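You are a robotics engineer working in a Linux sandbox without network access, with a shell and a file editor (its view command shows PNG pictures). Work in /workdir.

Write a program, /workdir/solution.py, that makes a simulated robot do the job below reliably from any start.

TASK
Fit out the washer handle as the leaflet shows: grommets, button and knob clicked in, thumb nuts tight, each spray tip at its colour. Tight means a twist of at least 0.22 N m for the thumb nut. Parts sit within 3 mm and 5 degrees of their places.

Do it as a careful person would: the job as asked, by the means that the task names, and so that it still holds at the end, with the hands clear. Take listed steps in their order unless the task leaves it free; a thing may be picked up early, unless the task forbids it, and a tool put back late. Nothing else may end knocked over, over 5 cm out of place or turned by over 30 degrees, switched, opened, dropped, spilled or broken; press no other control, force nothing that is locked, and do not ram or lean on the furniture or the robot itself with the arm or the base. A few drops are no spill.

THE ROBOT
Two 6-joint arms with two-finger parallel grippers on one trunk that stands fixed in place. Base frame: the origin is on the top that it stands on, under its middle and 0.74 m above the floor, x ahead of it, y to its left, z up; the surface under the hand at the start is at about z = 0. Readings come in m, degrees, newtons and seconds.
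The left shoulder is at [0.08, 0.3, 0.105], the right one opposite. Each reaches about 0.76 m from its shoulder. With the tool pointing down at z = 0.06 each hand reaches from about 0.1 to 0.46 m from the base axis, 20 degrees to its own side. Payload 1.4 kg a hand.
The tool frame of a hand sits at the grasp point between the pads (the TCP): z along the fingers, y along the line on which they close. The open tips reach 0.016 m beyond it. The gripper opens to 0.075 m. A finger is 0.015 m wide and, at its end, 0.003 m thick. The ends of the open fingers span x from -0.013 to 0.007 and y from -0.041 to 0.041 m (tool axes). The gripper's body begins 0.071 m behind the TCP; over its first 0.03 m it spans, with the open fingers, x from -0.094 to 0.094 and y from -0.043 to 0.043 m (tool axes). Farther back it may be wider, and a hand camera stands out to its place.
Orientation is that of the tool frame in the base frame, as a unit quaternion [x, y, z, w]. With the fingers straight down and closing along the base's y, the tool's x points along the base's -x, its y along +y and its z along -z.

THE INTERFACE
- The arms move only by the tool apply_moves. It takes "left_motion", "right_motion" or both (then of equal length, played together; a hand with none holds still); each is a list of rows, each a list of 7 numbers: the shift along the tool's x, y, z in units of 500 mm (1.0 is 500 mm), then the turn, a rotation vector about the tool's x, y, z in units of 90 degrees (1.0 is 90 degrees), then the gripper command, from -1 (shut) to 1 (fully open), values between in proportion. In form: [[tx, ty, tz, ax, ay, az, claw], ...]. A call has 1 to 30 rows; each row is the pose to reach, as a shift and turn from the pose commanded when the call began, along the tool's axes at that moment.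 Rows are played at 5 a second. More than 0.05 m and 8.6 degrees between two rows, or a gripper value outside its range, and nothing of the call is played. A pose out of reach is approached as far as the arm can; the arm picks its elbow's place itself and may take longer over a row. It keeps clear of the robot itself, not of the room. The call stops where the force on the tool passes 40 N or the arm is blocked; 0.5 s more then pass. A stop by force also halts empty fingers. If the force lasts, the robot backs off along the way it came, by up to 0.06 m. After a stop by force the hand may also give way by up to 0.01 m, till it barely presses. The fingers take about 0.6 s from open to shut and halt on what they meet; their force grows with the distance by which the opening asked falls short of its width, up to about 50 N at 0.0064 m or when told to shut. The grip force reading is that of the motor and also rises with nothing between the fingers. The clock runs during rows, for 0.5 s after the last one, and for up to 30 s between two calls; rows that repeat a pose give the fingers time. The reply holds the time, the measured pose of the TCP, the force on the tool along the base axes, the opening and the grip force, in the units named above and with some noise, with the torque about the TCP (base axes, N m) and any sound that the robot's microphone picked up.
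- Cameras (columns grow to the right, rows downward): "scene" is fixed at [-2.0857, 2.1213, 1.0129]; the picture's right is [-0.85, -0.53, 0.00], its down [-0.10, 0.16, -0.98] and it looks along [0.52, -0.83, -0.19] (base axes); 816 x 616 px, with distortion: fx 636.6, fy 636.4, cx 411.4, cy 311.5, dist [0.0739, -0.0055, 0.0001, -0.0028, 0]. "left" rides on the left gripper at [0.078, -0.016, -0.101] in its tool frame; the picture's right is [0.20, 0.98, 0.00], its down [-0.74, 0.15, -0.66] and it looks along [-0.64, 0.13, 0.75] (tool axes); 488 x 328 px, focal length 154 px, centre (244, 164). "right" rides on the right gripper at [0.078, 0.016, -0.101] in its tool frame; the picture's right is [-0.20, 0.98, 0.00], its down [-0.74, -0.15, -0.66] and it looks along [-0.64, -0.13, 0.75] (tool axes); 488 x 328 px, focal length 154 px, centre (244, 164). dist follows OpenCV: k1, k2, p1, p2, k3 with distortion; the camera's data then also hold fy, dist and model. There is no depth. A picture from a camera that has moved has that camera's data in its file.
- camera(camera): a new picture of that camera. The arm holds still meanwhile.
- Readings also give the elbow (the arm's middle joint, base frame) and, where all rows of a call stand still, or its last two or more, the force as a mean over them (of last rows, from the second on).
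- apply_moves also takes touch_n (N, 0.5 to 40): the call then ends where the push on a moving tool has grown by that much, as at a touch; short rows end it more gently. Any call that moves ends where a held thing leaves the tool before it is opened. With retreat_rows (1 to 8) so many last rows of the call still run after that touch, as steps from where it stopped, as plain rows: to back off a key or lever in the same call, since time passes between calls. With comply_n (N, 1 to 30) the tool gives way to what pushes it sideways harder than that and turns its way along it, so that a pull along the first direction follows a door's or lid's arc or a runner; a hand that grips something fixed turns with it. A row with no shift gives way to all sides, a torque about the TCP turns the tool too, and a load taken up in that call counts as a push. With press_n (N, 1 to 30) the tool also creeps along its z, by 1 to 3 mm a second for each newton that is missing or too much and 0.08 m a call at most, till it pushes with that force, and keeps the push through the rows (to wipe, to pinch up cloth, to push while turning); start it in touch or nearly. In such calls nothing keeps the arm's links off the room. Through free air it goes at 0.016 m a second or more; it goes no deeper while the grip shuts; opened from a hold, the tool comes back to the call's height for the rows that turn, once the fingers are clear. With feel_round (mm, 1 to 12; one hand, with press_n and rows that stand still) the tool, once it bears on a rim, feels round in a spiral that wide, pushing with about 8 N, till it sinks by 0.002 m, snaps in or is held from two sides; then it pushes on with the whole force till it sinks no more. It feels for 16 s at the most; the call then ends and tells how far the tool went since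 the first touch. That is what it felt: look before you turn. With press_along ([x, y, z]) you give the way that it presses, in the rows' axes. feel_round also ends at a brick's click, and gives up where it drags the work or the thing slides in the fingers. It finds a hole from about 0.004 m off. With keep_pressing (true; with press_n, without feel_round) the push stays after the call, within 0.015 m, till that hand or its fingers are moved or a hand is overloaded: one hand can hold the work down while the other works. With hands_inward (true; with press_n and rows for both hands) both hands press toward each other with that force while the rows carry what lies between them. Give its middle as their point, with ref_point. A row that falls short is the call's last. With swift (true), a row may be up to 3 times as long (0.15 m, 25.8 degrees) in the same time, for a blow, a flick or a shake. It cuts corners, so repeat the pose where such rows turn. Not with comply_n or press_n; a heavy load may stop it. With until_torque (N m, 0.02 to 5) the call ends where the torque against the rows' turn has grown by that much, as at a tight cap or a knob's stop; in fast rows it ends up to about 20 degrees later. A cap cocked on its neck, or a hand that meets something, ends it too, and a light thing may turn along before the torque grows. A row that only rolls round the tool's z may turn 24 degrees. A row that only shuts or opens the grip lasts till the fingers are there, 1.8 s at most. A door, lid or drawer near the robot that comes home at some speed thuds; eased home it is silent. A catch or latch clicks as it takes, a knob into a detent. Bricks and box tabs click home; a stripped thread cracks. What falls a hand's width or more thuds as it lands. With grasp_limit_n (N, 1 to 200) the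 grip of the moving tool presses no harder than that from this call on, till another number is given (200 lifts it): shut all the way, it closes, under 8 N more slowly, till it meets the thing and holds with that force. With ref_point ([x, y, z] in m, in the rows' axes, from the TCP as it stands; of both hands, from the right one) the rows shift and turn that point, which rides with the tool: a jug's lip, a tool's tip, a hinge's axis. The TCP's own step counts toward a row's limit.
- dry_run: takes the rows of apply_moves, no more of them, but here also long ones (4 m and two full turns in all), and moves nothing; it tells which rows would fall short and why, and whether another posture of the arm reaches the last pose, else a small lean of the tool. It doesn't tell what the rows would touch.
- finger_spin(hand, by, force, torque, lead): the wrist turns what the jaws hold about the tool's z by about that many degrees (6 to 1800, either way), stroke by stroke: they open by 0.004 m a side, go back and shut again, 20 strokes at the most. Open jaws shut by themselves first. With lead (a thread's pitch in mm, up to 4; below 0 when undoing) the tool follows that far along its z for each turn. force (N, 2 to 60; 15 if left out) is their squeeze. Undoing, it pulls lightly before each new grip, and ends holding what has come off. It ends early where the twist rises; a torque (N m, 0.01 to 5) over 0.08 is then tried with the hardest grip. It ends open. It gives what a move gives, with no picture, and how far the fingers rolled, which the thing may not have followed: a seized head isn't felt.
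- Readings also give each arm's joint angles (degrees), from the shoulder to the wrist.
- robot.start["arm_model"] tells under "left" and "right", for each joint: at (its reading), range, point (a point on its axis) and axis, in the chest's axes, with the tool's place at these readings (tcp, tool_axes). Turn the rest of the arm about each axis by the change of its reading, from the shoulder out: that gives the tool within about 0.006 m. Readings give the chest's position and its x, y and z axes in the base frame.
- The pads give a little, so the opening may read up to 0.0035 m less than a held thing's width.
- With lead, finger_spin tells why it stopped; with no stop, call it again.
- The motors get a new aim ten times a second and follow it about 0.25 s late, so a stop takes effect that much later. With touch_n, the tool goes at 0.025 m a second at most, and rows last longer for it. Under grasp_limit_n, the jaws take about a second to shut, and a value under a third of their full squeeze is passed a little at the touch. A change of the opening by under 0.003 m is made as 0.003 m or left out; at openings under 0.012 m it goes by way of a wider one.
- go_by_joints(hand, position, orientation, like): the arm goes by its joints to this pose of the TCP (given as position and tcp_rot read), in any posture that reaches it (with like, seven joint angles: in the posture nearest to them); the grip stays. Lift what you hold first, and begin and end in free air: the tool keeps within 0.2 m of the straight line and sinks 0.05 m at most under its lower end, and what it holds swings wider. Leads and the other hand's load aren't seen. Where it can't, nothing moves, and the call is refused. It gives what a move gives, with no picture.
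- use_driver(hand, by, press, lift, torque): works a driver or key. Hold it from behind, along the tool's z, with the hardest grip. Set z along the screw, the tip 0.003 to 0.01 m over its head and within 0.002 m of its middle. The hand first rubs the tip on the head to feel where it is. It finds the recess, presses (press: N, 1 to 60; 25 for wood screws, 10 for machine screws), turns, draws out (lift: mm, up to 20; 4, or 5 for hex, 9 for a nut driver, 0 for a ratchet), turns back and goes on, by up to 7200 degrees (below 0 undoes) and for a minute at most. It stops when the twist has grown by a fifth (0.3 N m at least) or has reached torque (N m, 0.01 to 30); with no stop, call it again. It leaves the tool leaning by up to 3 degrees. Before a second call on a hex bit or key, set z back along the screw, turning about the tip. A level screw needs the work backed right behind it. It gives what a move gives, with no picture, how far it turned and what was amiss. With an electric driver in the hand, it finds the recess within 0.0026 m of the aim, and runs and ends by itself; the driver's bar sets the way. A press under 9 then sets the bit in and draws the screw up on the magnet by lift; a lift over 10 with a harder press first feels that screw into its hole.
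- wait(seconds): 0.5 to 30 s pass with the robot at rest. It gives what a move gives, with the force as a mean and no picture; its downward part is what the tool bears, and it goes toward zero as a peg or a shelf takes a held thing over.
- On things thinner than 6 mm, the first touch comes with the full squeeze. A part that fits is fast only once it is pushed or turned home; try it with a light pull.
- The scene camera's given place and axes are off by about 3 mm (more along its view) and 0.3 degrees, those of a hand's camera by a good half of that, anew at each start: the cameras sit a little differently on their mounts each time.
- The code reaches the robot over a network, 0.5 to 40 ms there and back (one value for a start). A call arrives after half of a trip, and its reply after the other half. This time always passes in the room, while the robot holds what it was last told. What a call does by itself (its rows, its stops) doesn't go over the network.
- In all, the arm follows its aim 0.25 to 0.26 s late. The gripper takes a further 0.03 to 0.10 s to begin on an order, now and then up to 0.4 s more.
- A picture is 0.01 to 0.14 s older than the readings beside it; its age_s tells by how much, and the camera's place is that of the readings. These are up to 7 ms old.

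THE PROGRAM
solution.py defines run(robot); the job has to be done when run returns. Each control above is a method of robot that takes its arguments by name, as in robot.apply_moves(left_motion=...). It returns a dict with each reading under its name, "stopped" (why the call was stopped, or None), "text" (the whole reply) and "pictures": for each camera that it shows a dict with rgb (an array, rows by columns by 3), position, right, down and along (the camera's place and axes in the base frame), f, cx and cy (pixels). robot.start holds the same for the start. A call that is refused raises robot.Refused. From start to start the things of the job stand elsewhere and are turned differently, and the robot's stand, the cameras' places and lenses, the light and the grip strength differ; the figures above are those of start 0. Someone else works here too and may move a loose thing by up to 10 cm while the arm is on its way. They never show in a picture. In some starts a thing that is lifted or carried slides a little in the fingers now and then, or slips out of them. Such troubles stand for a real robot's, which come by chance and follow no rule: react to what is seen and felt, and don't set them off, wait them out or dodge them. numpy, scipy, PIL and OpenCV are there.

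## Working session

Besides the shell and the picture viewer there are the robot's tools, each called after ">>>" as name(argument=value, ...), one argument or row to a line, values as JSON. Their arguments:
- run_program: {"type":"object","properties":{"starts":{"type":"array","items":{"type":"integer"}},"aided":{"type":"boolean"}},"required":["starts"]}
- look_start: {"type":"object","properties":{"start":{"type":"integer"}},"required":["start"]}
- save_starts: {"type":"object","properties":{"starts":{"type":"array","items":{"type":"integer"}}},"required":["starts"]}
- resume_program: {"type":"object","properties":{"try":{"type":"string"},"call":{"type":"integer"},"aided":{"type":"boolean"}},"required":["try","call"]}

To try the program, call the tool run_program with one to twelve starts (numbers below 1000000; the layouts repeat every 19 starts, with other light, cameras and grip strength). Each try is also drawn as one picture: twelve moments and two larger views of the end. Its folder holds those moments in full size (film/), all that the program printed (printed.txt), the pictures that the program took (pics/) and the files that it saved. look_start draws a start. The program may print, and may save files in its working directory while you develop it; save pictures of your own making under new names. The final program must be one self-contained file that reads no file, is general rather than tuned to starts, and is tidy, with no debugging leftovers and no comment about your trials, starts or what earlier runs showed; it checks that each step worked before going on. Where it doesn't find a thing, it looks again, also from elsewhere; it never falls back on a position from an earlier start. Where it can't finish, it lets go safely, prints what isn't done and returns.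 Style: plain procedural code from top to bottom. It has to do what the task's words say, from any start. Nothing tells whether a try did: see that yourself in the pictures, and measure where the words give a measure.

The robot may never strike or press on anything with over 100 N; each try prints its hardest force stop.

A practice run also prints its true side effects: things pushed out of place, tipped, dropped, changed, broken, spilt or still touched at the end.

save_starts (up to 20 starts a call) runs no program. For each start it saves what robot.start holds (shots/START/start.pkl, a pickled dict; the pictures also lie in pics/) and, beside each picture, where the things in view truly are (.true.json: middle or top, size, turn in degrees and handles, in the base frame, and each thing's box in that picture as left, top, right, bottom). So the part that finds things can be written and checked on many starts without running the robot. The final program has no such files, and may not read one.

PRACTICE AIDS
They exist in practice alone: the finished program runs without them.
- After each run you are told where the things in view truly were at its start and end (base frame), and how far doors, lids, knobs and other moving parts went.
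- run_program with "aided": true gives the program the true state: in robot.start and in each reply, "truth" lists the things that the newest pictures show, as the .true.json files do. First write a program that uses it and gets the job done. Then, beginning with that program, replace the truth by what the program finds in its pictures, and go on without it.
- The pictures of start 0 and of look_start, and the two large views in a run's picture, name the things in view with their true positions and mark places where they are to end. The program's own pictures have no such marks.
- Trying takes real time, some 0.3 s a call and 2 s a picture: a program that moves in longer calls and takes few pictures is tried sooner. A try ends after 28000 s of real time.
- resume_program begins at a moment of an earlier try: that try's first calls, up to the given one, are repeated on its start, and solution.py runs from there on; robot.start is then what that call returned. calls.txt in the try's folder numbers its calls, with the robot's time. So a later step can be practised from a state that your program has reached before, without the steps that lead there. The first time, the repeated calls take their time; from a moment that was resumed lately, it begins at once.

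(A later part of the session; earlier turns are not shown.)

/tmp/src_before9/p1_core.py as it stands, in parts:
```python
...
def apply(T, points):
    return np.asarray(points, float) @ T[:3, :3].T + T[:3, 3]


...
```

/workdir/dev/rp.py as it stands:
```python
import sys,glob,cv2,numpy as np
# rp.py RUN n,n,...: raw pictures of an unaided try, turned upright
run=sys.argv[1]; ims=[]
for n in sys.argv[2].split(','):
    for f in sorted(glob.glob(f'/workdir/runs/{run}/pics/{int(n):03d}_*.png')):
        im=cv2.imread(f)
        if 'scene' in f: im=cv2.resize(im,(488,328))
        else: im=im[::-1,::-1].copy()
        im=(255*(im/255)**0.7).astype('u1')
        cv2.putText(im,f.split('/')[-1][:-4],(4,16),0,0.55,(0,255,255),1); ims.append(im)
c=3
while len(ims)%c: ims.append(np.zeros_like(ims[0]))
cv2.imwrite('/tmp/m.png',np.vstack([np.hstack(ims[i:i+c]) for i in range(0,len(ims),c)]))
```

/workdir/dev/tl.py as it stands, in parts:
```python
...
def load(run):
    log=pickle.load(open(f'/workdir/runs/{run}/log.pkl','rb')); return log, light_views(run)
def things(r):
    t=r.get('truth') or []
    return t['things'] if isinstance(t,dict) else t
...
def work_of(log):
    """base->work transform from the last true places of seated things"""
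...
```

```bash
cd /workdir; python dev/rp.py 033_start97 1022,1025,1028,1030,1033,1035; sed -n 1,200p src/p1_core.py
```

```text
"""Fit out the washer handle as its leaflet shows.

All places are in the work frame: its origin lies on the bench under the middle of the handle's panel,
x points from the robot to the handle's grip, z up. Each arm calibrates itself against the panel and
the board in every picture that its hand camera takes.
"""
import contextlib
import functools
import itertools
import re
from types import SimpleNamespace

import cv2
import numpy as np
from scipy.linalg import block_diag
from scipy.spatial import ConvexHull
from scipy.spatial.transform import Rotation

cv2.setNumThreads(1)
DEG = np.pi / 180
UP = np.array([0.0, 0.0, 1.0])


class Record(SimpleNamespace):
    """Named values. A record equals only itself."""
    __eq__, __hash__ = object.__eq__, object.__hash__


job = Record()

# ---------------------------------------------------------------- geometry


def rot_x(a):
    c, s = np.cos(a), np.sin(a)
    return np.array([[1, 0, 0], [0, c, -s], [0, s, c]])


def rot_y(a):
    c, s = np.cos(a), np.sin(a)
    return np.array([[c, 0, s], [0, 1, 0], [-s, 0, c]])


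def rot_z(a):
    c, s = np.cos(a), np.sin(a)
    return np.array([[c, -s, 0], [s, c, 0], [0, 0, 1]])


def turn(vector):
    return cv2.Rodrigues(np.asarray(vector, float))[0]


def turn_of(matrix):
    return Rotation.from_matrix(matrix).as_rotvec()


def norm(v):
    return np.sqrt(np.sum(np.square(v), axis=-1))


def unit(v):
    return v / (norm(v)[..., None] + 1e-12)


def cross(a, b):
    a, b = np.asarray(a), np.asarray(b)
    return a[..., [1, 2, 0]] * b[..., [2, 0, 1]] - a[..., [2, 0, 1]] * b[..., [1, 2, 0]]


def wrap(a):
    return (a + np.pi) % (2 * np.pi) - np.pi


def frame(position, rotation=None):
    T = np.eye(4)
    T[:3, 3] = position
    if rotation is not None:
        T[:3, :3] = rotation
    return T


def inverse(T):
    return frame(-T[:3, :3].T @ T[:3, 3], T[:3, :3].T)


def apply(T, points):
    return np.asarray(points, float) @ T[:3, :3].T + T[:3, 3]


def shifted(T, shift):
    return frame(T[:3, 3] + shift, T[:3, :3])


def nudged(T, step):
    """T shifted by step[:3] and turned about its own origin by step[3:], both in the outer frame."""
    return frame(T[:3, 3] + step[:3], turn(step[3:]) @ T[:3, :3])


def step_between(A, B):
    return np.r_[B[:3, 3] - A[:3, 3], turn_of(B[:3, :3] @ A[:3, :3].T)]


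def aligning(a, b):
    """The shortest turn that takes direction a to direction b."""
    axis = cross(a, b)
    if norm(axis) < 1e-9:
        axis = cross(a, [0.6, 0.64, 0.48]) * 1e-9
    return turn(unit(axis * 1e6) * np.arctan2(norm(cross(a, b)), np.dot(a, b)))


FINGERS_DOWN = np.diag([-1.0, 1.0, -1.0])


def tool_axes(heading, pitch=0.0, roll=0.0):
    """Fingers down, the camera facing the heading; with a pitch the fingertips point ahead."""
    return rot_z(heading) @ rot_y(-pitch) @ rot_x(roll) @ FINGERS_DOWN


# ---------------------------------------------------------------- the arms' kinematics

UPPER_ARM, FOREARM, WRIST_LINK = 0.264, np.array([0.245, 0.0, 0.06]), 0.074
HAND_LINK = np.array([-0.044, 0.0, -0.1663])
JOINT_LOW = np.array([-145, -86, -66, -176, -86, -116]) * DEG
JOINT_HIGH = np.array([145, 116, 83.5, -3.5, 86, 116]) * DEG
STIFFNESS = np.array([80.0, 80.0, 80.0, 10.0, 10.0, 10.0])
FRICTION = np.array([0.28, 0.45, 0.8, 0.7, 0.66, 0.63]) * DEG
LOAD_FRICTION = np.array([0, 0.078, 0, 0, 0, 0]) * DEG
BACKLASH = np.array([0.12, 0.04, 0.0, 0.03, 0.08, 0.08]) * DEG
LINK_WEIGHT = np.array([0.0, 1.4, 1.0, 0.45, 0.4, 0.6]) * 9.81

# An arm's calibration: base shift and turn, joint zeros, camera shift and turn, and sag per N m.
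BASE, ZEROS, MOUNT, SAG = slice(0, 6), slice(6, 12), slice(12, 18), slice(18, 24)
MODEL_MEAN = np.r_[np.zeros(18), np.array([0, 0.045, 0.12, 0.6, 1.2, 0]) * DEG]
MODEL_SPREAD = np.r_[0.3, 0.3, 0.008, np.array([0.25, 0.3, 10, 0.3, 0.7, 1.0, 2.5, 1.5, 2.5]) * DEG,
                     [0.0016] * 3, [0.15 * DEG] * 3, np.array([0.001, 0.03, 0.1, 0.5, 1.0, 0.001]) * DEG]


def chain(side, q):
    """The joints' points and axes and the tool's pose in the robot's base frame."""
    R0 = rot_z(q[0])
    R1, R2, R3 = R0 @ rot_y(q[1]), R0 @ rot_y(q[1] + q[2]), R0 @ rot_y(q[1] + q[2] + q[3])
    R5 = R3 @ rot_x(q[4]) @ rot_z(q[5])
    foot = np.array([0.06, 0.3 * side, 0.105])
    shoulder = foot + 0.02 * R0[:, 0]
    elbow = shoulder + UPPER_ARM * R1[:, 2]
    wrist = elbow + R2 @ FOREARM
    hand = wrist - WRIST_LINK * R3[:, 2]
    points = np.array([foot, shoulder, elbow, wrist, hand, hand])
    axes = np.array([UP, R0[:, 1], R0[:, 1], R0[:, 1], R3[:, 0], R5[:, 2]])
    return points, axes, frame(hand + R5 @ HAND_LINK, R5 @ FINGERS_DOWN)


def solve_joints(side, T):
    """The joint angles for tool poses (..., 4, 4) in the base frame; NaN where out of reach."""
    R = T[..., :3, :3] @ FINGERS_DOWN
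    w = T[..., :3, 3] - R @ HAND_LINK - [0.06, 0.3 * side, 0.105]
    q0 = np.arctan2(w[..., 1], w[..., 0])
    c, s = np.cos(q0)[..., None], np.sin(q0)[..., None]
    ahead, across = c * R[..., 0, :] + s * R[..., 1, :], c * R[..., 1, :] - s * R[..., 0, :]
    pitch = np.arctan2(ahead[..., 2], R[..., 2, 2])
    x = norm(w[..., :2]) - 0.02 + WRIST_LINK * np.sin(pitch)
    z = w[..., 2] + WRIST_LINK * np.cos(pitch)
    a, b, d = UPPER_ARM, norm(FOREARM), np.hypot(x, z)
    with np.errstate(invalid="ignore"):
        q1 = np.arctan2(x, z) - np.arccos((a * a + d * d - b * b) / (2 * a * d))
        q2 = np.pi - np.arccos((a * a + b * b - d * d) / (2 * a * b)) - np.arctan2(FOREARM[0], FOREARM[2])
    q4 = np.arcsin(np.clip(-across[..., 2], -1, 1))
    return np.stack([q0, q1, q2, pitch - q1 - q2, q4, np.arctan2(across[..., 0], across[..., 1])], -1)


def weight_torque(side, q):
    points, axes, tool = chain(side, q)
    middles = np.vstack([(points[:5] + points[1:]) / 2, apply(tool, [-0.04, 0, -0.1])])
    weight = np.cumsum(LINK_WEIGHT[::-1])[::-1]
    moment = np.cumsum((middles * LINK_WEIGHT[:, None])[::-1], 0)[::-1] - points * weight[:, None]
    return np.sum(cross(moment, -UP) * axes, 1)


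def base_frame(model):
    return frame(model[:3], turn(model[3:6]))


def true_chain(arm, q, lag, model=None, torque=None):
    """As chain, but for the calibrated arm and in the work frame."""
    model = arm.model if model is None else model
    torque = weight_torque(arm.side, q) if torque is None else torque
    points, axes, tool = chain(arm.side, q + model[ZEROS] + model[SAG] * torque - lag)
    base = base_frame(model)
    return apply(base, points), axes @ base[:3, :3].T, base @ tool


def tool_pose(arm):
    """Where the tool is now: by the calibrated joints, corrected by the last picture."""
    return arm.fix @ true_chain(arm, arm.q, arm.lag)[2]


def rough_joints(arm, T):
    torque = np.array([0, 6.0, 5.0, 0.2, 0, 0])
    return solve_joints(arm.side, inverse(base_frame(arm.model)) @ T) - arm.model[ZEROS] - arm.model[SAG] * torque
```

View /tmp/m.png

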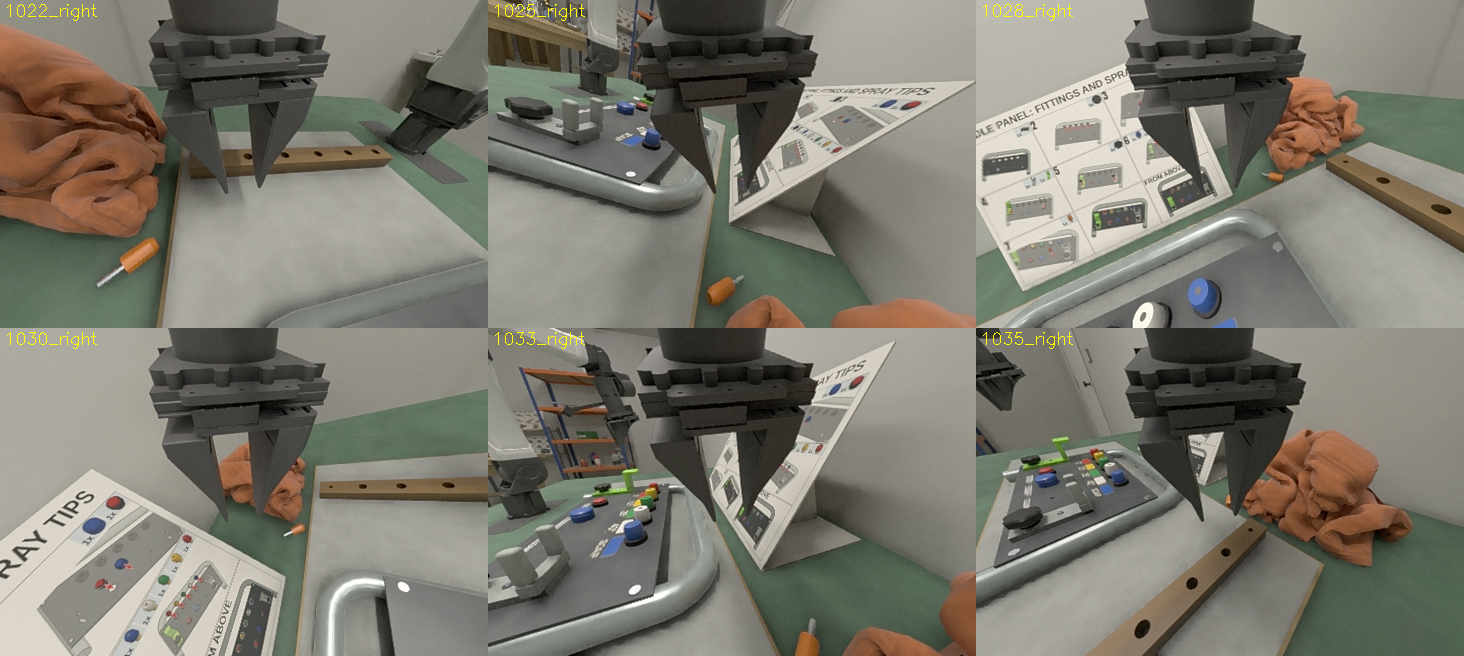

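```bash
cd /workdir; sed -n 200,445p src/p1_core.py; cd dev; cat > _e.py <<'E'
from tl import *
log,views=load('033_start97')
W=work_of(log)
for i in range(948,962):
    n,k,r=log[i]
    c=[(apply(W,t['centre'])*1e3).round(1).tolist()+[t['tilt']] for t in things(r) if 'cleaner' in t['name']]
    print(i,n,len(k.get('right_motion',[])) if k else '', (apply(W,r['right_position'])*1e3).round(1) if 'right_position' in r else '', r.get('right_gripper_width'), r.get('right_ft_force'), c, r.get('stopped'), [l for l in r.get('text','').split('\n') if 'heard' in l])
E
python _e.py
```

```text
def joints_for(arm, T):
    q = solve_joints(arm.side, inverse(arm.fix @ base_frame(arm.model)) @ T) - arm.model[ZEROS]
    return q - arm.model[SAG] * weight_torque(arm.side, q)


def joint_room(q):
    """The least distance of any joint from its limit; negative where the pose is out of reach."""
    return np.nan_to_num(np.minimum(q - JOINT_LOW, JOINT_HIGH - q).min(-1), nan=-1.0)


def jacobian(arm, q, point):
    points, axes, _ = true_chain(arm, q, 0.0)
    return np.vstack([cross(axes, point - points).T, axes.T])


def camera_mount(arm, model=None):
    return nudged(arm.mount, (arm.model if model is None else model)[MOUNT])


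def camera_model(arm, q, lag, torque, model):
    """The hand camera's pose and how it changes with each number of the calibration."""
    points, axes, tool = true_chain(arm, q, lag, model, torque)
    camera = tool @ camera_mount(arm, model)
    eye = camera[:3, 3]
    J = np.zeros((6, 24))
    J[:, BASE] = np.eye(6)
    J[:3, 3:6] = cross(np.eye(3), eye - model[:3]).T
    J[:, ZEROS] = np.vstack([cross(axes, eye - points).T, axes.T])
    J[:3, 12:15] = J[3:, 15:18] = tool[:3, :3]
    J[:, SAG] = J[:, ZEROS] * torque
    return camera, J


def calibrate(arm, rounds=1):
    """Fit the arm's calibration to all camera poses that its pictures have given."""
    for _ in range(rounds):
        H = np.diag(arm.spread ** -2.0)
        g = H @ (arm.mean - arm.model)
        for seen, weight in arm.finger_sightings:
            H[MOUNT, MOUNT] += weight
            g[MOUNT] += weight @ (seen - arm.model[MOUNT])
        for q, lag, torque, seen, weight in arm.sightings:
            camera, J = camera_model(arm, q, lag, torque, arm.model)
            miss = step_between(camera, seen)
            if rounds == 1:
                weight = weight / max(1.0, miss @ weight @ miss / 15)
            H += J.T @ weight @ J
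            g += J.T @ weight @ miss
        arm.doubt = np.linalg.inv(H)
        arm.model = arm.model + arm.doubt @ g


# ---------------------------------------------------------------- moving

OPEN_WIDTH = 0.075


def take_readings(reply):
    for arm in job.arms:
        j, s = np.array(reply[arm.name + "_joint angles"]), arm.side
        q = np.array([-s * j[0], j[1], j[3] - 90, j[4] - 90, s * (j[5] - 90), s * j[6]]) * DEG
        points, axes, tool = chain(s, q)
        J = cross(axes, tool[:3, 3] - points).T
        q += np.linalg.solve(J.T @ J + 0.02 * np.eye(6), J.T @ (reply[arm.name + "_position"] - tool[:3, 3]))
        if arm.q is not None:
            arm.lag = np.clip(arm.lag + q - arm.q, -BACKLASH, BACKLASH)
        arm.q = q
        arm.width = reply[arm.name + "_gripper_width"]
    job.reply = reply
    for sound in re.findall(r"snap|pop", " ".join(re.findall(r"heard: (.*)", reply["text"]))):
        hear(sound)
    return reply


def hear(sound):
    """A snap tells that the part under the working hand has clicked in, a pop that it has come loose."""
    tips = np.array([apply(tool_pose(arm), [0, 0, 0.012]) for arm in job.arms])
    part = min((part for part in job.parts if part.kind in CLICKING), key=lambda part: norm(tips - part.seat[:3, 3]).min())
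    part.clicked, part.pushes = sound == "snap", 0
    part.fitted &= part.clicked
    note(sound + str(job.parts.index(part)))


def anchor(arm):
    """Command the pose that the arm stands in, so that the commanded pose is known again."""
    aim = np.clip(arm.q, JOINT_LOW, JOINT_HIGH)
    T = chain(arm.side, aim)[2]
    with contextlib.suppress(job.robot.Refused):
        take_readings(job.robot.go_by_joints(hand=arm.name, position=T[:3, 3].tolist(),
                                             orientation=Rotation.from_matrix(T[:3, :3]).as_quat().tolist(),
                                             like=list(job.reply[arm.name + "_joint angles"])))
        arm.aim = aim
    arm.anchored, arm.calls = True, 0


def small_steps(side, a, b):
    """Joint aims from a to b, each within a row's limits of the one before."""
    for count in itertools.count(1):
        aims = [a + (b - a) * k / count for k in range(count + 1)]
        poses = [chain(side, aim)[2] for aim in aims]
        steps = np.array([step_between(A, B) for A, B in zip(poses, poses[1:])])
        if norm(steps[:, :3]).max() < 0.048 and norm(steps[:, 3:]).max() < 8.2 * DEG:
            return aims[1:]


def play(arm, aims, width=None):
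    """Send joint aims as rows. Gives whether all of them were played."""
    if width is not None:
        arm.claw = float(np.clip(2 * width / OPEN_WIDTH - 1, -1, 1))
    if np.isnan(aims).any():
        return False
    if not arm.anchored:
        anchor(arm)
    aims = [arm.aim, *np.clip(aims, JOINT_LOW - DEG, JOINT_HIGH + DEG)]
    fine = [aim for a, b in zip(aims, aims[1:]) for aim in small_steps(arm.side, a, b)]
    for first in range(0, len(fine), 20):
        start = inverse(chain(arm.side, arm.aim)[2])
        poses = [start @ chain(arm.side, aim)[2] for aim in fine[first:first + 20]]
        rows = [np.r_[T[:3, 3] / 0.5, turn_of(T[:3, :3]) / (np.pi / 2), arm.claw].tolist() for T in poses]
        try:
            reply = take_readings(job.robot.apply_moves(**{arm.name + "_motion": rows}))
        except job.robot.Refused:
            note("REFUSED")
            return False
        note(*["STOP " + line[:150] for line in reply["text"].split("\n") if "out of reach" in line or line.startswith("stopped")])
        slipped, held = re.search(r"row (\d+).*left the tool", reply["text"]), arm.held
        if slipped:
            take_readings(job.robot.wait(seconds=0.6))
        if held and (slipped or arm.width < 0.004):
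            held.last, arm.held = tool_pose(arm)[:3, 3], held if arm.width > 0.004 else None
        if reply["stopped"] or "out of reach" in reply["text"]:
            arm.aim, arm.anchored = arm.q.copy(), False
            job.shaken |= bool(reply["stopped"]) and not slipped
            # A part that has only shifted between the pads ends a call too; then the move goes on.
            rest = fine[first + int(slipped[1]):] if slipped and arm.held is held else None
            return rest is not None and (not rest or play(arm, rest))
        arm.aim, arm.calls = fine[first:first + 20][-1], arm.calls + 1
    return True


def friction_of(arm, q):
    """By how much each joint's aim has to lead it before it moves."""
    return FRICTION + LOAD_FRICTION * np.abs(weight_torque(arm.side, q))


def with_friction(arm, path):
    """Aims that lead each joint by its friction, so that the joints themselves follow the path."""
    aims, last, friction = [], arm.q, friction_of(arm, path[-1])
    lead, lag = np.zeros(6), arm.lag
    for q in path:
        moving = np.abs(q - last) > 0.1 * DEG
        lead = np.where(moving, np.sign(q - last) * friction, lead)
        lag = np.where(moving, np.sign(q - last) * BACKLASH, lag)
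        last = np.where(moving, q, last)
        aims.append(q + lead + lag)
    return aims


def line(A, B, stride):
    step = step_between(A, B)
    count = int(max(norm(step[:3]) / stride, norm(step[3:]) / (6.5 * DEG))) + 1
    return [nudged(A, step * (k + 1) / count) for k in range(count)]


def follow(arm, poses):
    path = [q for q in (joints_for(arm, T) for T in poses) if not np.isnan(q).any()]
    if not path:
        return False
    aims = with_friction(arm, path)
    return play(arm, aims + aims[-1:]) and len(path) == len(poses)


def move_straight(arm, goal, stride=0.02):
    return follow(arm, line(tool_pose(arm), goal, stride))


def approach(arm, goal):
    """Go straight to just over a pose, slowing down on the way."""
    goal = shifted(goal, 0.0015 * UP)
    way = step_between(goal, tool_pose(arm))
    return follow(arm, [nudged(goal, way * left) for left in (0.65, 0.38, 0.2, 0.08, 0)])


def set_grip(arm, width):
    return play(arm, [arm.aim] * 2, width)


def adjust(arm, change):
    """Turn some joints by small angles, taking up their friction and backlash first. The others stay stuck."""
    way, lead, friction = np.sign(change), arm.aim - arm.q, friction_of(arm, arm.q)
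    lead = way * np.clip(lead * way, 0.9 * friction, [1.7, 1.7, 1.7, 3, 3, 3] * friction)
    aim = arm.q + np.where(change != 0, change + lead + way * BACKLASH - arm.lag, 0)
    return play(arm, [*np.linspace(arm.aim, aim, 2 + int(abs(change[1]) / DEG))[1:], aim])


def touchdown(arm, point, height):
    """The joints and the tool's pose once the shoulder alone has brought a point of the tool to a height."""
    q = arm.q.copy()
    for _ in range(4):
        pose = arm.fix @ true_chain(arm, q, arm.lag)[2]
        q[1] += (height - apply(pose, point)[2]) / jacobian(arm, q, apply(pose, point))[2, 1]
    return q, pose


def over(arm, goal, gap):
    """The joints from which the shoulder alone lowers the tool by the gap, into the goal pose."""
    q = joints_for(arm, goal)
    return q + np.eye(6)[1] * gap / jacobian(arm, np.nan_to_num(q), goal[:3, 3])[2, 1]


def settle(arm, goal, point=(0, 0, 0), gap=0.0, across=0.0012, height=0.0012, lean=2.5 * DEG, yaw=0.0, tries=6):
    """Bring a point of the tool to its place in the goal pose, or the gap above it on the shoulder's arc.

    The big joints stick and slip by millimetres, so the wrist does the last of it. Gives how far it is off.
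    """
    target = apply(goal, point)
    for attempt in range(tries + 1):
        rise = apply(tool_pose(arm), point)[2] - target[2] - gap
        q, pose = touchdown(arm, point, target[2]) if gap else (arm.q, tool_pose(arm))
        miss, twist = (target - apply(pose, point))[:2], step_between(pose, goal)[3:]
        turned = 0 < yaw < abs(twist[2])
        change = np.zeros(6)
        if attempt == tries:
            break
        if norm(miss) > 0.006 or norm(twist) > lean and attempt < 2:
            change = np.nan_to_num(over(arm, goal, gap) + arm.lag - arm.q)
            change[np.abs(change) < 0.15 * DEG] = 0
        elif abs(rise) > height and attempt < tries - 2:
            change[1] = -rise / jacobian(arm, arm.q, target)[2, 1]
        elif norm(miss) > across or turned:
            J = jacobian(arm, q, target)[[0, 1, 5], 3:] * [[1], [1], [0.1 if yaw else 0]] * [1, 1, turned]
            change[3:] = np.linalg.solve(J.T @ J + 1e-4 * np.eye(3), J.T @ np.r_[miss, 0.1 * twist[2]])
            change[np.abs(change) < 0.04 * DEG] = 0
        if not change.any() or not adjust(arm, np.clip(change, -5 * DEG, 5 * DEG)):
            break
    return norm(miss)


def pushing(arm, goal, force, point):
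    """The aim at which the tool, held up in the goal pose, pushes down at a point with a force."""
    q = joints_for(arm, goal)
    give = (jacobian(arm, np.nan_to_num(q), point)[:3].T @ (-force * UP)) * (1.1 / STIFFNESS + arm.model[SAG])
    friction = friction_of(arm, arm.q)
    return q + give + np.clip(give, -friction, friction)
948 apply_moves 2 [ 54.9 -91.1  77.1] 0.0192 [-2.3, -0.8, 0.2] [[198.5, -238.6, 21.0, 0]] None []
949 apply_moves 2 [ 55.1 -91.2  77.1] 0.0322 [-0.9, -1.2, 0.1] [[198.5, -238.6, 21.0, 0]] None []
950 apply_moves 4 [ 55.1 -91.2 115.1] 0.0322 [-5.9, -5.7, -3.2] [[198.5, -238.6, 21.0, 0]] None []
951 camera 0  None None [[198.5, -238.6, 21.0, 0]] None []
952 go_by_joints 0 [ 54.6 -91.3 115.2] 0.0322 [-0.7, -1.1, -0.6] [[198.5, -238.6, 21.0, 0]] None []
953 apply_moves 2 [ 55.2 -90.4 131.6] 0.0322 [-7.3, -6.8, -3.9] [[198.5, -238.6, 21.0, 0]] None []
954 apply_moves 17 [ 196.1 -236.8   68.3] 0.0291 [1.4, 1.1, 1.6] [[198.5, -238.6, 21.0, 0]] None []
955 camera 0  None None [[198.5, -238.6, 21.0, 0]] None []
956 apply_moves 6 [ 195.  -234.7   37.6] 0.0291 [9.7, 3.7, 1.6] [[210.5, -249.6, 8.0, 90]] None []
957 apply_moves 2 [ 195.5 -235.    40.8] 0.0291 [2.1, 1.5, -2.8] [[209.5, -249.6, 8.0, 90]] None []
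958 apply_moves 2 [ 195.8 -235.3   39.9] 0.0 [1.0, 0.5, -0.8] [[209.5, -249.6, 8.0, 90]] None []
959 apply_moves 2 [ 195.7 -235.6   39.8] 0.026 [-1.0, -0.6, -0.9] [[209.5, -249.6, 8.0, 90]] None []
960 apply_moves 4 [ 205.9 -231.3   79.5] 0.026 [-10.7, -4.9, -4.2] [[209.5, -249.6, 8.0, 90]] None []
961 apply_moves 20 [ 127.2 -263.7  129.2] 0.026 [7.6, 2.5, 1.7] [[209.5, -249.6, 8.0, 90]] None []
```

```bash
cd /workdir; python dev/rp.py 033_start97 1009,1014,1022; cat src/p3_start.py
```

```text
# ---------------------------------------------------------------- the hand's shape and the room round it

# A finger from its tip up: height in the tool frame, its far edge and its thickness.
FINGER = np.array([(0.016, -0.006, 0.003), (0.011, -0.011, 0.0036), (0.004, -0.017, 0.0048), (-0.004, -0.022, 0.006),
                   (-0.013, -0.028, 0.0075), (-0.026, -0.042, 0.013), (-0.04, -0.06, 0.019), (-0.05, -0.098, 0.024),
                   (-0.07, -0.098, 0.024)])
FINGER_NEAR, FINGER_END = 0.0075, 0.016
FINGER_OUTLINES = [(-1, [(0.0075, 0.0129, -0.0287), (0.0075, 0.0072, -0.0138), (0.0075, 0.0036, 0.0112)]),
                   (-1, [(0.0075, 0.0030, 0.0127), (0.0075, 0.0007, 0.0131)]),
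                   (-1, [(0.0031, 0, 0.0154), (-0.0103, 0, 0.0115), (-0.0163, 0, 0.0046), (-0.0246, 0, -0.0121)]),
                   (1, [(-0.0178, 0, 0.0022), (-0.0064, 0, 0.0141), (0.0009, 0, 0.0165)]),
                   (1, [(0.0075, -0.0008, 0.0126), (0.0075, 0.0018, 0.0138)]),
                   (1, [(0.0075, 0.0033, 0.0109), (0.0075, 0.0059, -0.0112), (0.0075, 0.0101, -0.0232)])]
# The room that the robot itself keeps free round an arm's foot, from the middle of that foot.
ARM_FOOT = box(-0.04, 0.04, -0.106, 0.106, -0.1, 0.063)


def finger_edges(side, width):
    edges = []
    for sign, outline in FINGER_OUTLINES:
        points = ((np.array(outline) + [-0.0002, width / 2, -0.0005]) * [1, sign * side, 1])[::-side]
        edges += [segment(a, b, 0.003 if len(outline) > 2 else 0.0007) for a, b in zip(points, points[1:])]
    return with_contrast(np.vstack(edges), (-1, -1, -1))


def free_of_hand(arm, width):
    """Which pixels of the hand's camera look past the hand."""
    camera = Record(pose=camera_mount(arm), f=job.focal, centre=(np.array(job.picture_size[::-1]) - 1) / 2)
    pieces = [list(itertools.product((-0.094, 0.008), (-0.05, 0.05), (-0.066, -0.1))),
              list(itertools.product((-0.075, -0.012), (-0.034, 0.034), (-0.1, -0.13))),
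              list(itertools.product((-0.098, 0.008), (-0.025, 0.025), (-0.056, -0.07)))]
    for sign, k in itertools.product((-1, 1), range(len(FINGER) - 1)):
        pieces.append([(x, sign * (width / 2 + y), z) for z, far, thick in FINGER[k:k + 2]
                       for x in (far, FINGER_NEAR) for y in (0, thick)])
    hand = np.zeros(job.picture_size, np.uint8)
    for piece in pieces:
        cv2.fillConvexPoly(hand, cv2.convexHull(np.rint(project(camera, np.array(piece))[0]).astype(np.int32)), 1)
    hand[:1] = hand[-1:] = hand[:, :1] = hand[:, -1:] = 1
    return cv2.dilate(hand, np.ones((5, 5), np.uint8)) == 0


@functools.lru_cache(64)
def hand_balls(side, width):
    """Balls (x, y, z, radius) that cover the hand, in the tool frame."""
    balls = []
    for sign, (z, far, thick) in itertools.product((-1, 1), FINGER):
        for x in np.linspace(far, FINGER_NEAR, 2 + int((FINGER_NEAR - far) / (0.006 + thick))):
            balls += [(x, sign * (width / 2 + y), z, 0) for y in (0, thick)]
    balls += [(x, y, -0.078, 0.016) for x in (-0.08, -0.044, -0.008) for y in (-0.03, 0, 0.03)]
    balls += [(x + 0.0042 * s, (0.0206 * s - y) * side, z, 0.003) for s in (-1, 1)
              for x, y, z in ((0.0943, 0.0193, -0.0865), (0.1097, 0.0224, -0.1045))]
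    balls += [(-0.044, 0, z, 0.036) for z in (-0.11, -0.14, -0.17, -0.2)]
    return np.array(balls + [(0.088, -0.018 * side, -0.11, 0.018), (0.04, -0.01 * side, -0.115, 0.01)])


def surroundings(arm, without=None):
    """The solids that an arm has to keep clear of."""
    other = job.right if arm is job.left else job.left
    solids = [BENCH] + FIXTURE + POSTS + BACKDROP + job.unexplored
    solids += placed([drum(0.04, 0, 0.1, x=0.06, y=0.3 * arm.side), drum(0.08, 0, 0.45, x=0.06, y=0.3 * other.side),
                      box(0.015, 0.105, 0.3 * other.side - 0.11, 0.3 * other.side + 0.11, 0, 0.06),
                      drum(0.07, 0, 0.05), drum(0.04, 0, 0.9)], base_frame(arm.model))
    for part in job.parts:
        if part.pose is not None and part is not without and part is not arm.held:
            solids += placed(part.kind.solids, part.pose)
    return solids


def gap_of(balls, radii, solids, limit=0.05):
    """The least distance, up to a limit, from each row of balls to any of the solids."""
    gaps = np.full(balls.shape[:-1], limit)
    low, high = balls - (radii + limit)[..., None], balls + (radii + limit)[..., None]
    least, most = low.reshape(-1, 3).min(0, initial=9), high.reshape(-1, 3).max(0, initial=-9)
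    for solid in solids:
        middle, half = (solid.low + solid.high) / 2, (solid.high - solid.low) / 2
        if solid.pose is not None:
            middle, half = apply(solid.pose, middle), np.abs(solid.pose[:3, :3]) @ half
        a, b = middle - half, middle + half
        if (a > most).any() or (b < least).any():
            continue
        near = (low[..., 2] < b[2]) & (low[..., 1] < b[1]) & (high[..., 1] > a[1])
        near &= (low[..., 0] < b[0]) & (high[..., 0] > a[0])
        if near.any():
            gaps[near] = np.minimum(gaps[near], distance_to(solid, balls[near]) - np.broadcast_to(radii, near.shape)[near])
    return gaps.min(-1)


def spread_over(poses, points):
    return np.einsum("nij,pj->npi", poses[:, :3, :3], points[:, :3]) + poses[:, None, :3, 3]


def own_room(arm, q, hand):
    """The room between the hand and its own arm, as the robot reckons it from the joints, and the elbow's place."""
    upper, fore, wrist = [Rotation.from_euler("ZY", np.c_[q[:, 0], q[:, 1:k].sum(1)]) for k in (2, 3, 4)]
    shoulder, upward = np.c_[0.02 * np.cos(q[:, 0]), 0.02 * np.sin(q[:, 0]), 0.105 + 0 * q[:, 0]], upper.apply(UP)
    elbow = shoulder + UPPER_ARM * upward
    poses = np.zeros((len(q), 4, 4))
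    poses[:, :3, :3] = (wrist * Rotation.from_euler("XZ", q[:, 4:])).as_matrix()
    poses[:, :3, 3] = elbow + fore.apply(FOREARM) - WRIST_LINK * wrist.apply(UP)
    hand = np.minimum(hand[hand[:, 0] < 0.09], [0.08, 1, 1, 1])
    balls = spread_over(poses, HAND_LINK + hand[:, :3] @ FINGERS_DOWN)
    along = np.clip(np.sum((balls - shoulder[:, None]) * upward[:, None], -1), 0, UPPER_ARM)
    gaps = np.minimum(norm(balls - shoulder[:, None] - along[..., None] * upward[:, None]) - 0.049, distance_to(ARM_FOOT, balls))
    return (gaps - hand[:, 3]).min(1), elbow + [0.06, 0.3 * arm.side, 0]


def room(arm, poses, width, solids, load=None, limit=0.03, tips=0.0):
    """The room that the hand, its load and the arm's links have in each of the tool poses.

    The fingers' ends may come nearer to what lies under them, by the length given as tips.
    """
    hand = hand_balls(arm.side, width)
    count = len(hand)
    if load is not None:
        hand = np.vstack([hand, np.c_[load, np.zeros(len(load))]])
    own, elbow = own_room(arm, np.nan_to_num(rough_joints(arm, poses)), hand)
    balls, elbow = spread_over(poses, hand), apply(base_frame(arm.model), elbow)
    forearm = elbow[:, None] + np.linspace(0, 0.9, 7)[:, None] * (balls[:, count - 3] - elbow)[:, None]
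    balls[:, :count, 2] += tips * np.clip((hand[:count, 2] + 0.03) / 0.03, 0, 1)
    gaps = gap_of(np.hstack([balls, forearm]), np.r_[hand[:, 3], [0.035] * 7], solids, limit)
    return np.minimum(gaps, 2 * own)


def load_of(arm):
    return None if arm.held is None else apply(arm.grip, arm.held.kind.skin)


# ---------------------------------------------------------------- going from place to place


def raised(q, rise, draw=0.0):
    """Joint angles with the wrist higher and drawn in, the tool leaning only where it has to."""
    x, _, z = rot_y(q[1]) @ [0, 0, UPPER_ARM] + rot_y(q[1] + q[2]) @ FOREARM + [-draw, 0, rise]
    a, b = UPPER_ARM, norm(FOREARM)
    x = min(x, np.sqrt(max(max(a + b - 0.012, np.hypot(x + draw, z - rise)) ** 2 - z * z, 0.01)))
    d = min(np.hypot(x, z), a + b - 1e-4)
    q1 = np.arctan2(x, z) - np.arccos((a * a + d * d - b * b) / (2 * a * d))
    q2 = np.pi - np.arccos((a * a + b * b - d * d) / (2 * a * b)) - np.arctan2(FOREARM[0], FOREARM[2])
    return np.clip([q[0], q1, q2, q[1] + q[2] + q[3] - q1 - q2, q[4], q[5]], JOINT_LOW, JOINT_HIGH)


def poses_of(arm, path):
    return np.array([arm.fix @ true_chain(arm, q, 0.0)[2] for q in path])


def joint_line(arm, a, b):
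    step = step_between(*poses_of(arm, [a, b]))
    count = int(max(norm(step[:3]) / 0.04, np.abs(b - a).max() / (7 * DEG), norm(step[3:]) / (7 * DEG))) + 1
    return [a + (b - a) * (k + 1) / count for k in range(count)]


def lifting(arm, q, rise):
    """Joint angles that lift the hand: straight up, or slanting outward where the arm itself is in the way."""
    heights = [h for h in (0.008, 0.018, 0.032, 0.055, 0.085, 0.12) if h < rise - 0.005] + [rise]
    paths = [[raised(q, h, -slant * h) for h in heights] for slant in (0, 0.4, 0.8, 1.4)]
    return max(paths, key=lambda path: min(own_room(arm, np.array(path), hand_balls(arm.side, 0.04))[0].min(), 0.005))


def above(arm, tool, rise):
    """The pose over a tool pose, or the one back along the fingers where the arm itself is in the way."""
    poses = np.array([shifted(tool, rise * UP), shifted(tool, rise * tool[:3, 2] / min(tool[2, 2], -0.7))])
    gaps = own_room(arm, np.nan_to_num(rough_joints(arm, poses)), hand_balls(arm.side, 0.04))[0]
    return poses[np.argmax(np.minimum(gaps, 0.005))]


def travel(arm, goal, width=None, margin=0.02):
    """Go to a pose over whatever stands in the way: straight up, across and straight down."""
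    end = joints_for(arm, goal)
    if joint_room(end) < -2 * DEG:
        return False
    if arm.calls > 50:
        anchor(arm)
    end, solids, best = np.clip(end, JOINT_LOW, JOINT_HIGH), surroundings(arm), (-1.0, None)
    heights = [tool_pose(arm)[2, 3], goal[2, 3]]
    widest = arm.width if width is None else max(width, arm.width)
    for draw, height in itertools.product((0, 0.08), (0.0, 0.07, 0.09, 0.11, 0.13, 0.15, 0.18, 0.22)):
        up = [arm.q] + lifting(arm, arm.q, max(height - heights[0], 0))
        down = lifting(arm, end, max(height - heights[1], 0))[::-1] + [end]
        middle = raised((up[-1] + down[0]) / 2, 0, draw)
        across = [up[-1]] + joint_line(arm, up[-1], middle) + joint_line(arm, middle, down[0])
        gap = room(arm, poses_of(arm, across), widest, solids, load_of(arm)).min()
        if gap > best[0] + 0.002:
            best = gap, up[1:], across[1:] + down[1:]
        if gap >= margin:
            break
    if best[0] < min(0.004, room(arm, poses_of(arm, [arm.q, end]), widest, solids).min() - 0.002):
        return False
    aims, count = with_friction(arm, best[1] + best[2]), len(best[1])
    if width is not None and count > 1:
        return play(arm, aims[:count]) and play(arm, aims[count:] + aims[-1:], width)
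    return play(arm, aims + aims[-1:], width)


def park(arm):
    """Draw an arm back over its own side, where it is in nobody's way."""
    if not arm.parked:
        arm.parked = travel(arm, base_frame(arm.model) @ frame([0.24, 0.5 * arm.side, 0.17],
                                                               tool_axes(25 * DEG * arm.side, 12 * DEG)))


def use(arm):
    """Make way for an arm. Gives whether the other one is out of its way."""
    other = job.right if arm is job.left else job.left
    park(other)
    arm.parked = False
    return other.parked


# ---------------------------------------------------------------- choosing where to look from


def view_poses(arm, targets, count, ranges):
    """Random reachable tool poses from which the camera has one of the targets in sight."""
    random, base = job.random, base_frame(arm.model)
    aims = targets[random.integers(len(targets), size=count)]
    bearing = aims - apply(base, [0.06, 0.3 * arm.side, 0])
    bearing = np.arctan2(bearing[:, 1], bearing[:, 0])
    angles = np.c_[bearing, random.uniform([-25, -20, -110], [25, 40, 110], (count, 3)) * DEG]
    axes = (Rotation.from_euler("ZY", angles[:, [0, 2]] * [1, -1]) * Rotation.from_euler("XZ", angles[:, [1, 3]] * [0.6, 1]))
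    poses = np.tile(np.eye(4), (count, 1, 1))
    poses[:, :3, :3] = axes.as_matrix() @ FINGERS_DOWN
    rays = unit(np.c_[random.uniform([-0.9, -0.8], [0.9, -0.1], (count, 2)), np.ones(count)])
    sights = apply(arm.mount, rays * random.uniform(*ranges, (count, 1)))
    poses[:, :3, 3] = aims - np.einsum("nij,nj->ni", poses[:, :3, :3], sights)
    return poses[joint_room(rough_joints(arm, poses)) > 4 * DEG]


def sharpness(cameras, free, targets):
    """Pixels per millimetre with which each camera sees each target; zero where it doesn't."""
    local = np.einsum("nji,ntj->nti", cameras[:, :3, :3], targets - cameras[:, None, :3, 3])
    depth = np.maximum(local[..., 2], 1e-3)
    pixels = local[..., :2] / depth[..., None] * job.focal + np.array(job.picture_size[::-1]) / 2
    roomy = Record(free=cv2.erode(free.astype(np.uint8), np.ones((25, 25), np.uint8)) > 0)
    return in_sight(roomy, pixels, depth) * job.focal / 1000 / np.sqrt(depth * norm(local))


def best_view(arms, targets, merit, ranges=(0.15, 0.3), count=1200):
    """The arm and the tool pose whose view of the targets has the most merit."""
    best = (0.0, None, None)
    for arm in arms:
        poses = view_poses(arm, targets, count, ranges)
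        cameras = poses @ arm.mount
        quality = sharpness(cameras, free_of_hand(arm, arm.width), targets)
        solids, order = surroundings(arm), np.argsort(-merit(arm, poses, quality))
        for k in range(0, len(order), 40):
            batch = order[k:k + 40]
            clear = batch[room(arm, poses[batch], OPEN_WIDTH, solids, load_of(arm)) > 0.022][:8]
            for n in clear:
                quality[n, hidden(targets, cameras[n, :3, 3], FIXTURE)] = 0
            if len(clear):
                values = merit(arm, poses[clear], quality[clear]) * (1.0 if not arm.parked else 0.85)
                if values.max() > best[0]:
                    best = values.max(), arm, poses[clear[values.argmax()]]
                break
    return best


def look_from(arm, pose):
    return look(arm) if pose is not None and use(arm) and travel(arm, pose) else None


# ---------------------------------------------------------------- getting ready


def go_unsighted(arm, position, axes):
    """Move high over the bench by the readings alone."""
    q = solve_joints(arm.side, frame(position, axes))
    if joint_room(q) > 0:
        play(arm, [raised(arm.q, max(0.15 - chain(arm.side, arm.q)[2][2, 3], 0)), q, q], 0.0)


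def find_bearings(arm):
    """Find the panel with this arm's camera and calibrate the arm on it. Gives the views."""
    labels = np.array([[LABEL_X, y, PANEL_Z] for _, y in TIP_HOLES] + [[-0.09, y, PANEL_Z] for y in (-0.15, 0, 0.15)])
    other = job.right if arm is job.left else job.left
    for attempt in range(6):
        if other.sightings:
            arm.mean[:5] = arm.model[:5] = other.model[:5]
            _, _, pose = best_view([arm], labels, lambda a, poses, seen: np.minimum(seen, 0.7).sum(1), (0.22, 0.35))
            if pose is None or not use(arm) or not travel(arm, pose, 0.0):
                continue
        else:
            x, y, heading = [(0.28, 0.15, -15), (0.24, 0.25, -10), (0.24, 0.05, -25)][attempt % 3]
            go_unsighted(arm, [x - 0.04 * (attempt // 3), y * arm.side, 0.15], tool_axes(heading * DEG * arm.side, 3 * DEG))
        views = [find_panel(arm)]
        if views[0]:
            break
    else:
        return []
    set_grip(arm, OPEN_WIDTH)

    def novelty(arm, poses, seen):
        apart = norm(rough_joints(arm, poses)[:, None] - np.array([sighting[0] for sighting in arm.sightings])).min(1)
        return np.minimum(seen, 0.9).sum(1) * np.minimum(apart / (0.5 + 0.25 * len(arm.sightings)), 1)

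    for _ in range(4):
        _, _, pose = best_view([arm], labels, novelty)
        view = look_from(arm, pose)
        if view:
            sight_fingers(view)
            views.append(view)
    recalibrate(arm, views)
    return views


def begin(robot):
    """Clear the view and calibrate both arms. Gives their views, or none if the handle was not found."""
    picture = robot.start["pictures"]["left"]
    job.robot, job.random, job.focal = robot, np.random.default_rng(0), picture["f"]
    job.picture_size, job.parts = picture["rgb"].shape[:2], make_parts()
    job.unexplored, job.board, job.shaken = [box(-0.3, 0.3, -0.6, 0.6, 0, 0.095)], np.eye(4), False
    job.left, job.right = job.arms = make_arm("left", 1), make_arm("right", -1)
    take_readings(robot.start)
    for arm in job.arms:
        arm.aim = arm.q
        go_unsighted(arm, [0.24, 0.5 * arm.side, 0.17], tool_axes(25 * DEG * arm.side, 12 * DEG))
    job.right.parked = True
    left = find_bearings(job.left)
    right = find_bearings(job.right) if left else []
    return left + right if right else []


def survey(spots, need=1.3):
    """Look until every spot has been seen well enough. Gives the views."""
    lack, views = np.full(len(spots), need), []
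    for _ in range(14):
        wanted = lack > 0.25
        if not wanted.any():
            break
        gain, arm, pose = best_view(job.arms, spots[wanted], lambda arm, poses, seen: np.minimum(
            np.minimum(seen, 0.8) * (seen > 0.42), lack[wanted]).sum(1), (0.2, 0.32))
        if gain < 0.012 * len(spots):
            break
        view = look_from(arm, pose)
        if view:
            if arm.width > 0.07 and len(arm.finger_sightings) < 8:
                sight_fingers(view)
            seen = sharpness(view.pose[None], view.free, spots)[0] * ~hidden(spots, view.pose[:3, 3], FIXTURE)
            lack -= np.minimum(seen, 0.8) * (seen > 0.42)
            views.append(view)
    return views


def spots_in(xs, ys):
    """A grid of places just over the bench, the board and the panel."""
    spots = np.array([(x, y, 0.0) for x in np.arange(*xs, 0.03) for y in np.arange(*ys, 0.03)])
    spots[:, 2] = floor_under(spots) + 0.01
    return spots[gap_of(spots[:, None], np.zeros(1), BACKDROP) > 0]


def floor_under(points):
    """The height of the bench or the fixture under each point."""
    height = np.zeros(points.shape[:-1])
    for solid in FIXTURE:
        over = np.all((points[..., :2] > solid.low[:2]) & (points[..., :2] < solid.high[:2]), -1)
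        height = np.where(over, np.maximum(height, solid.high[2]), height)
    return height
```

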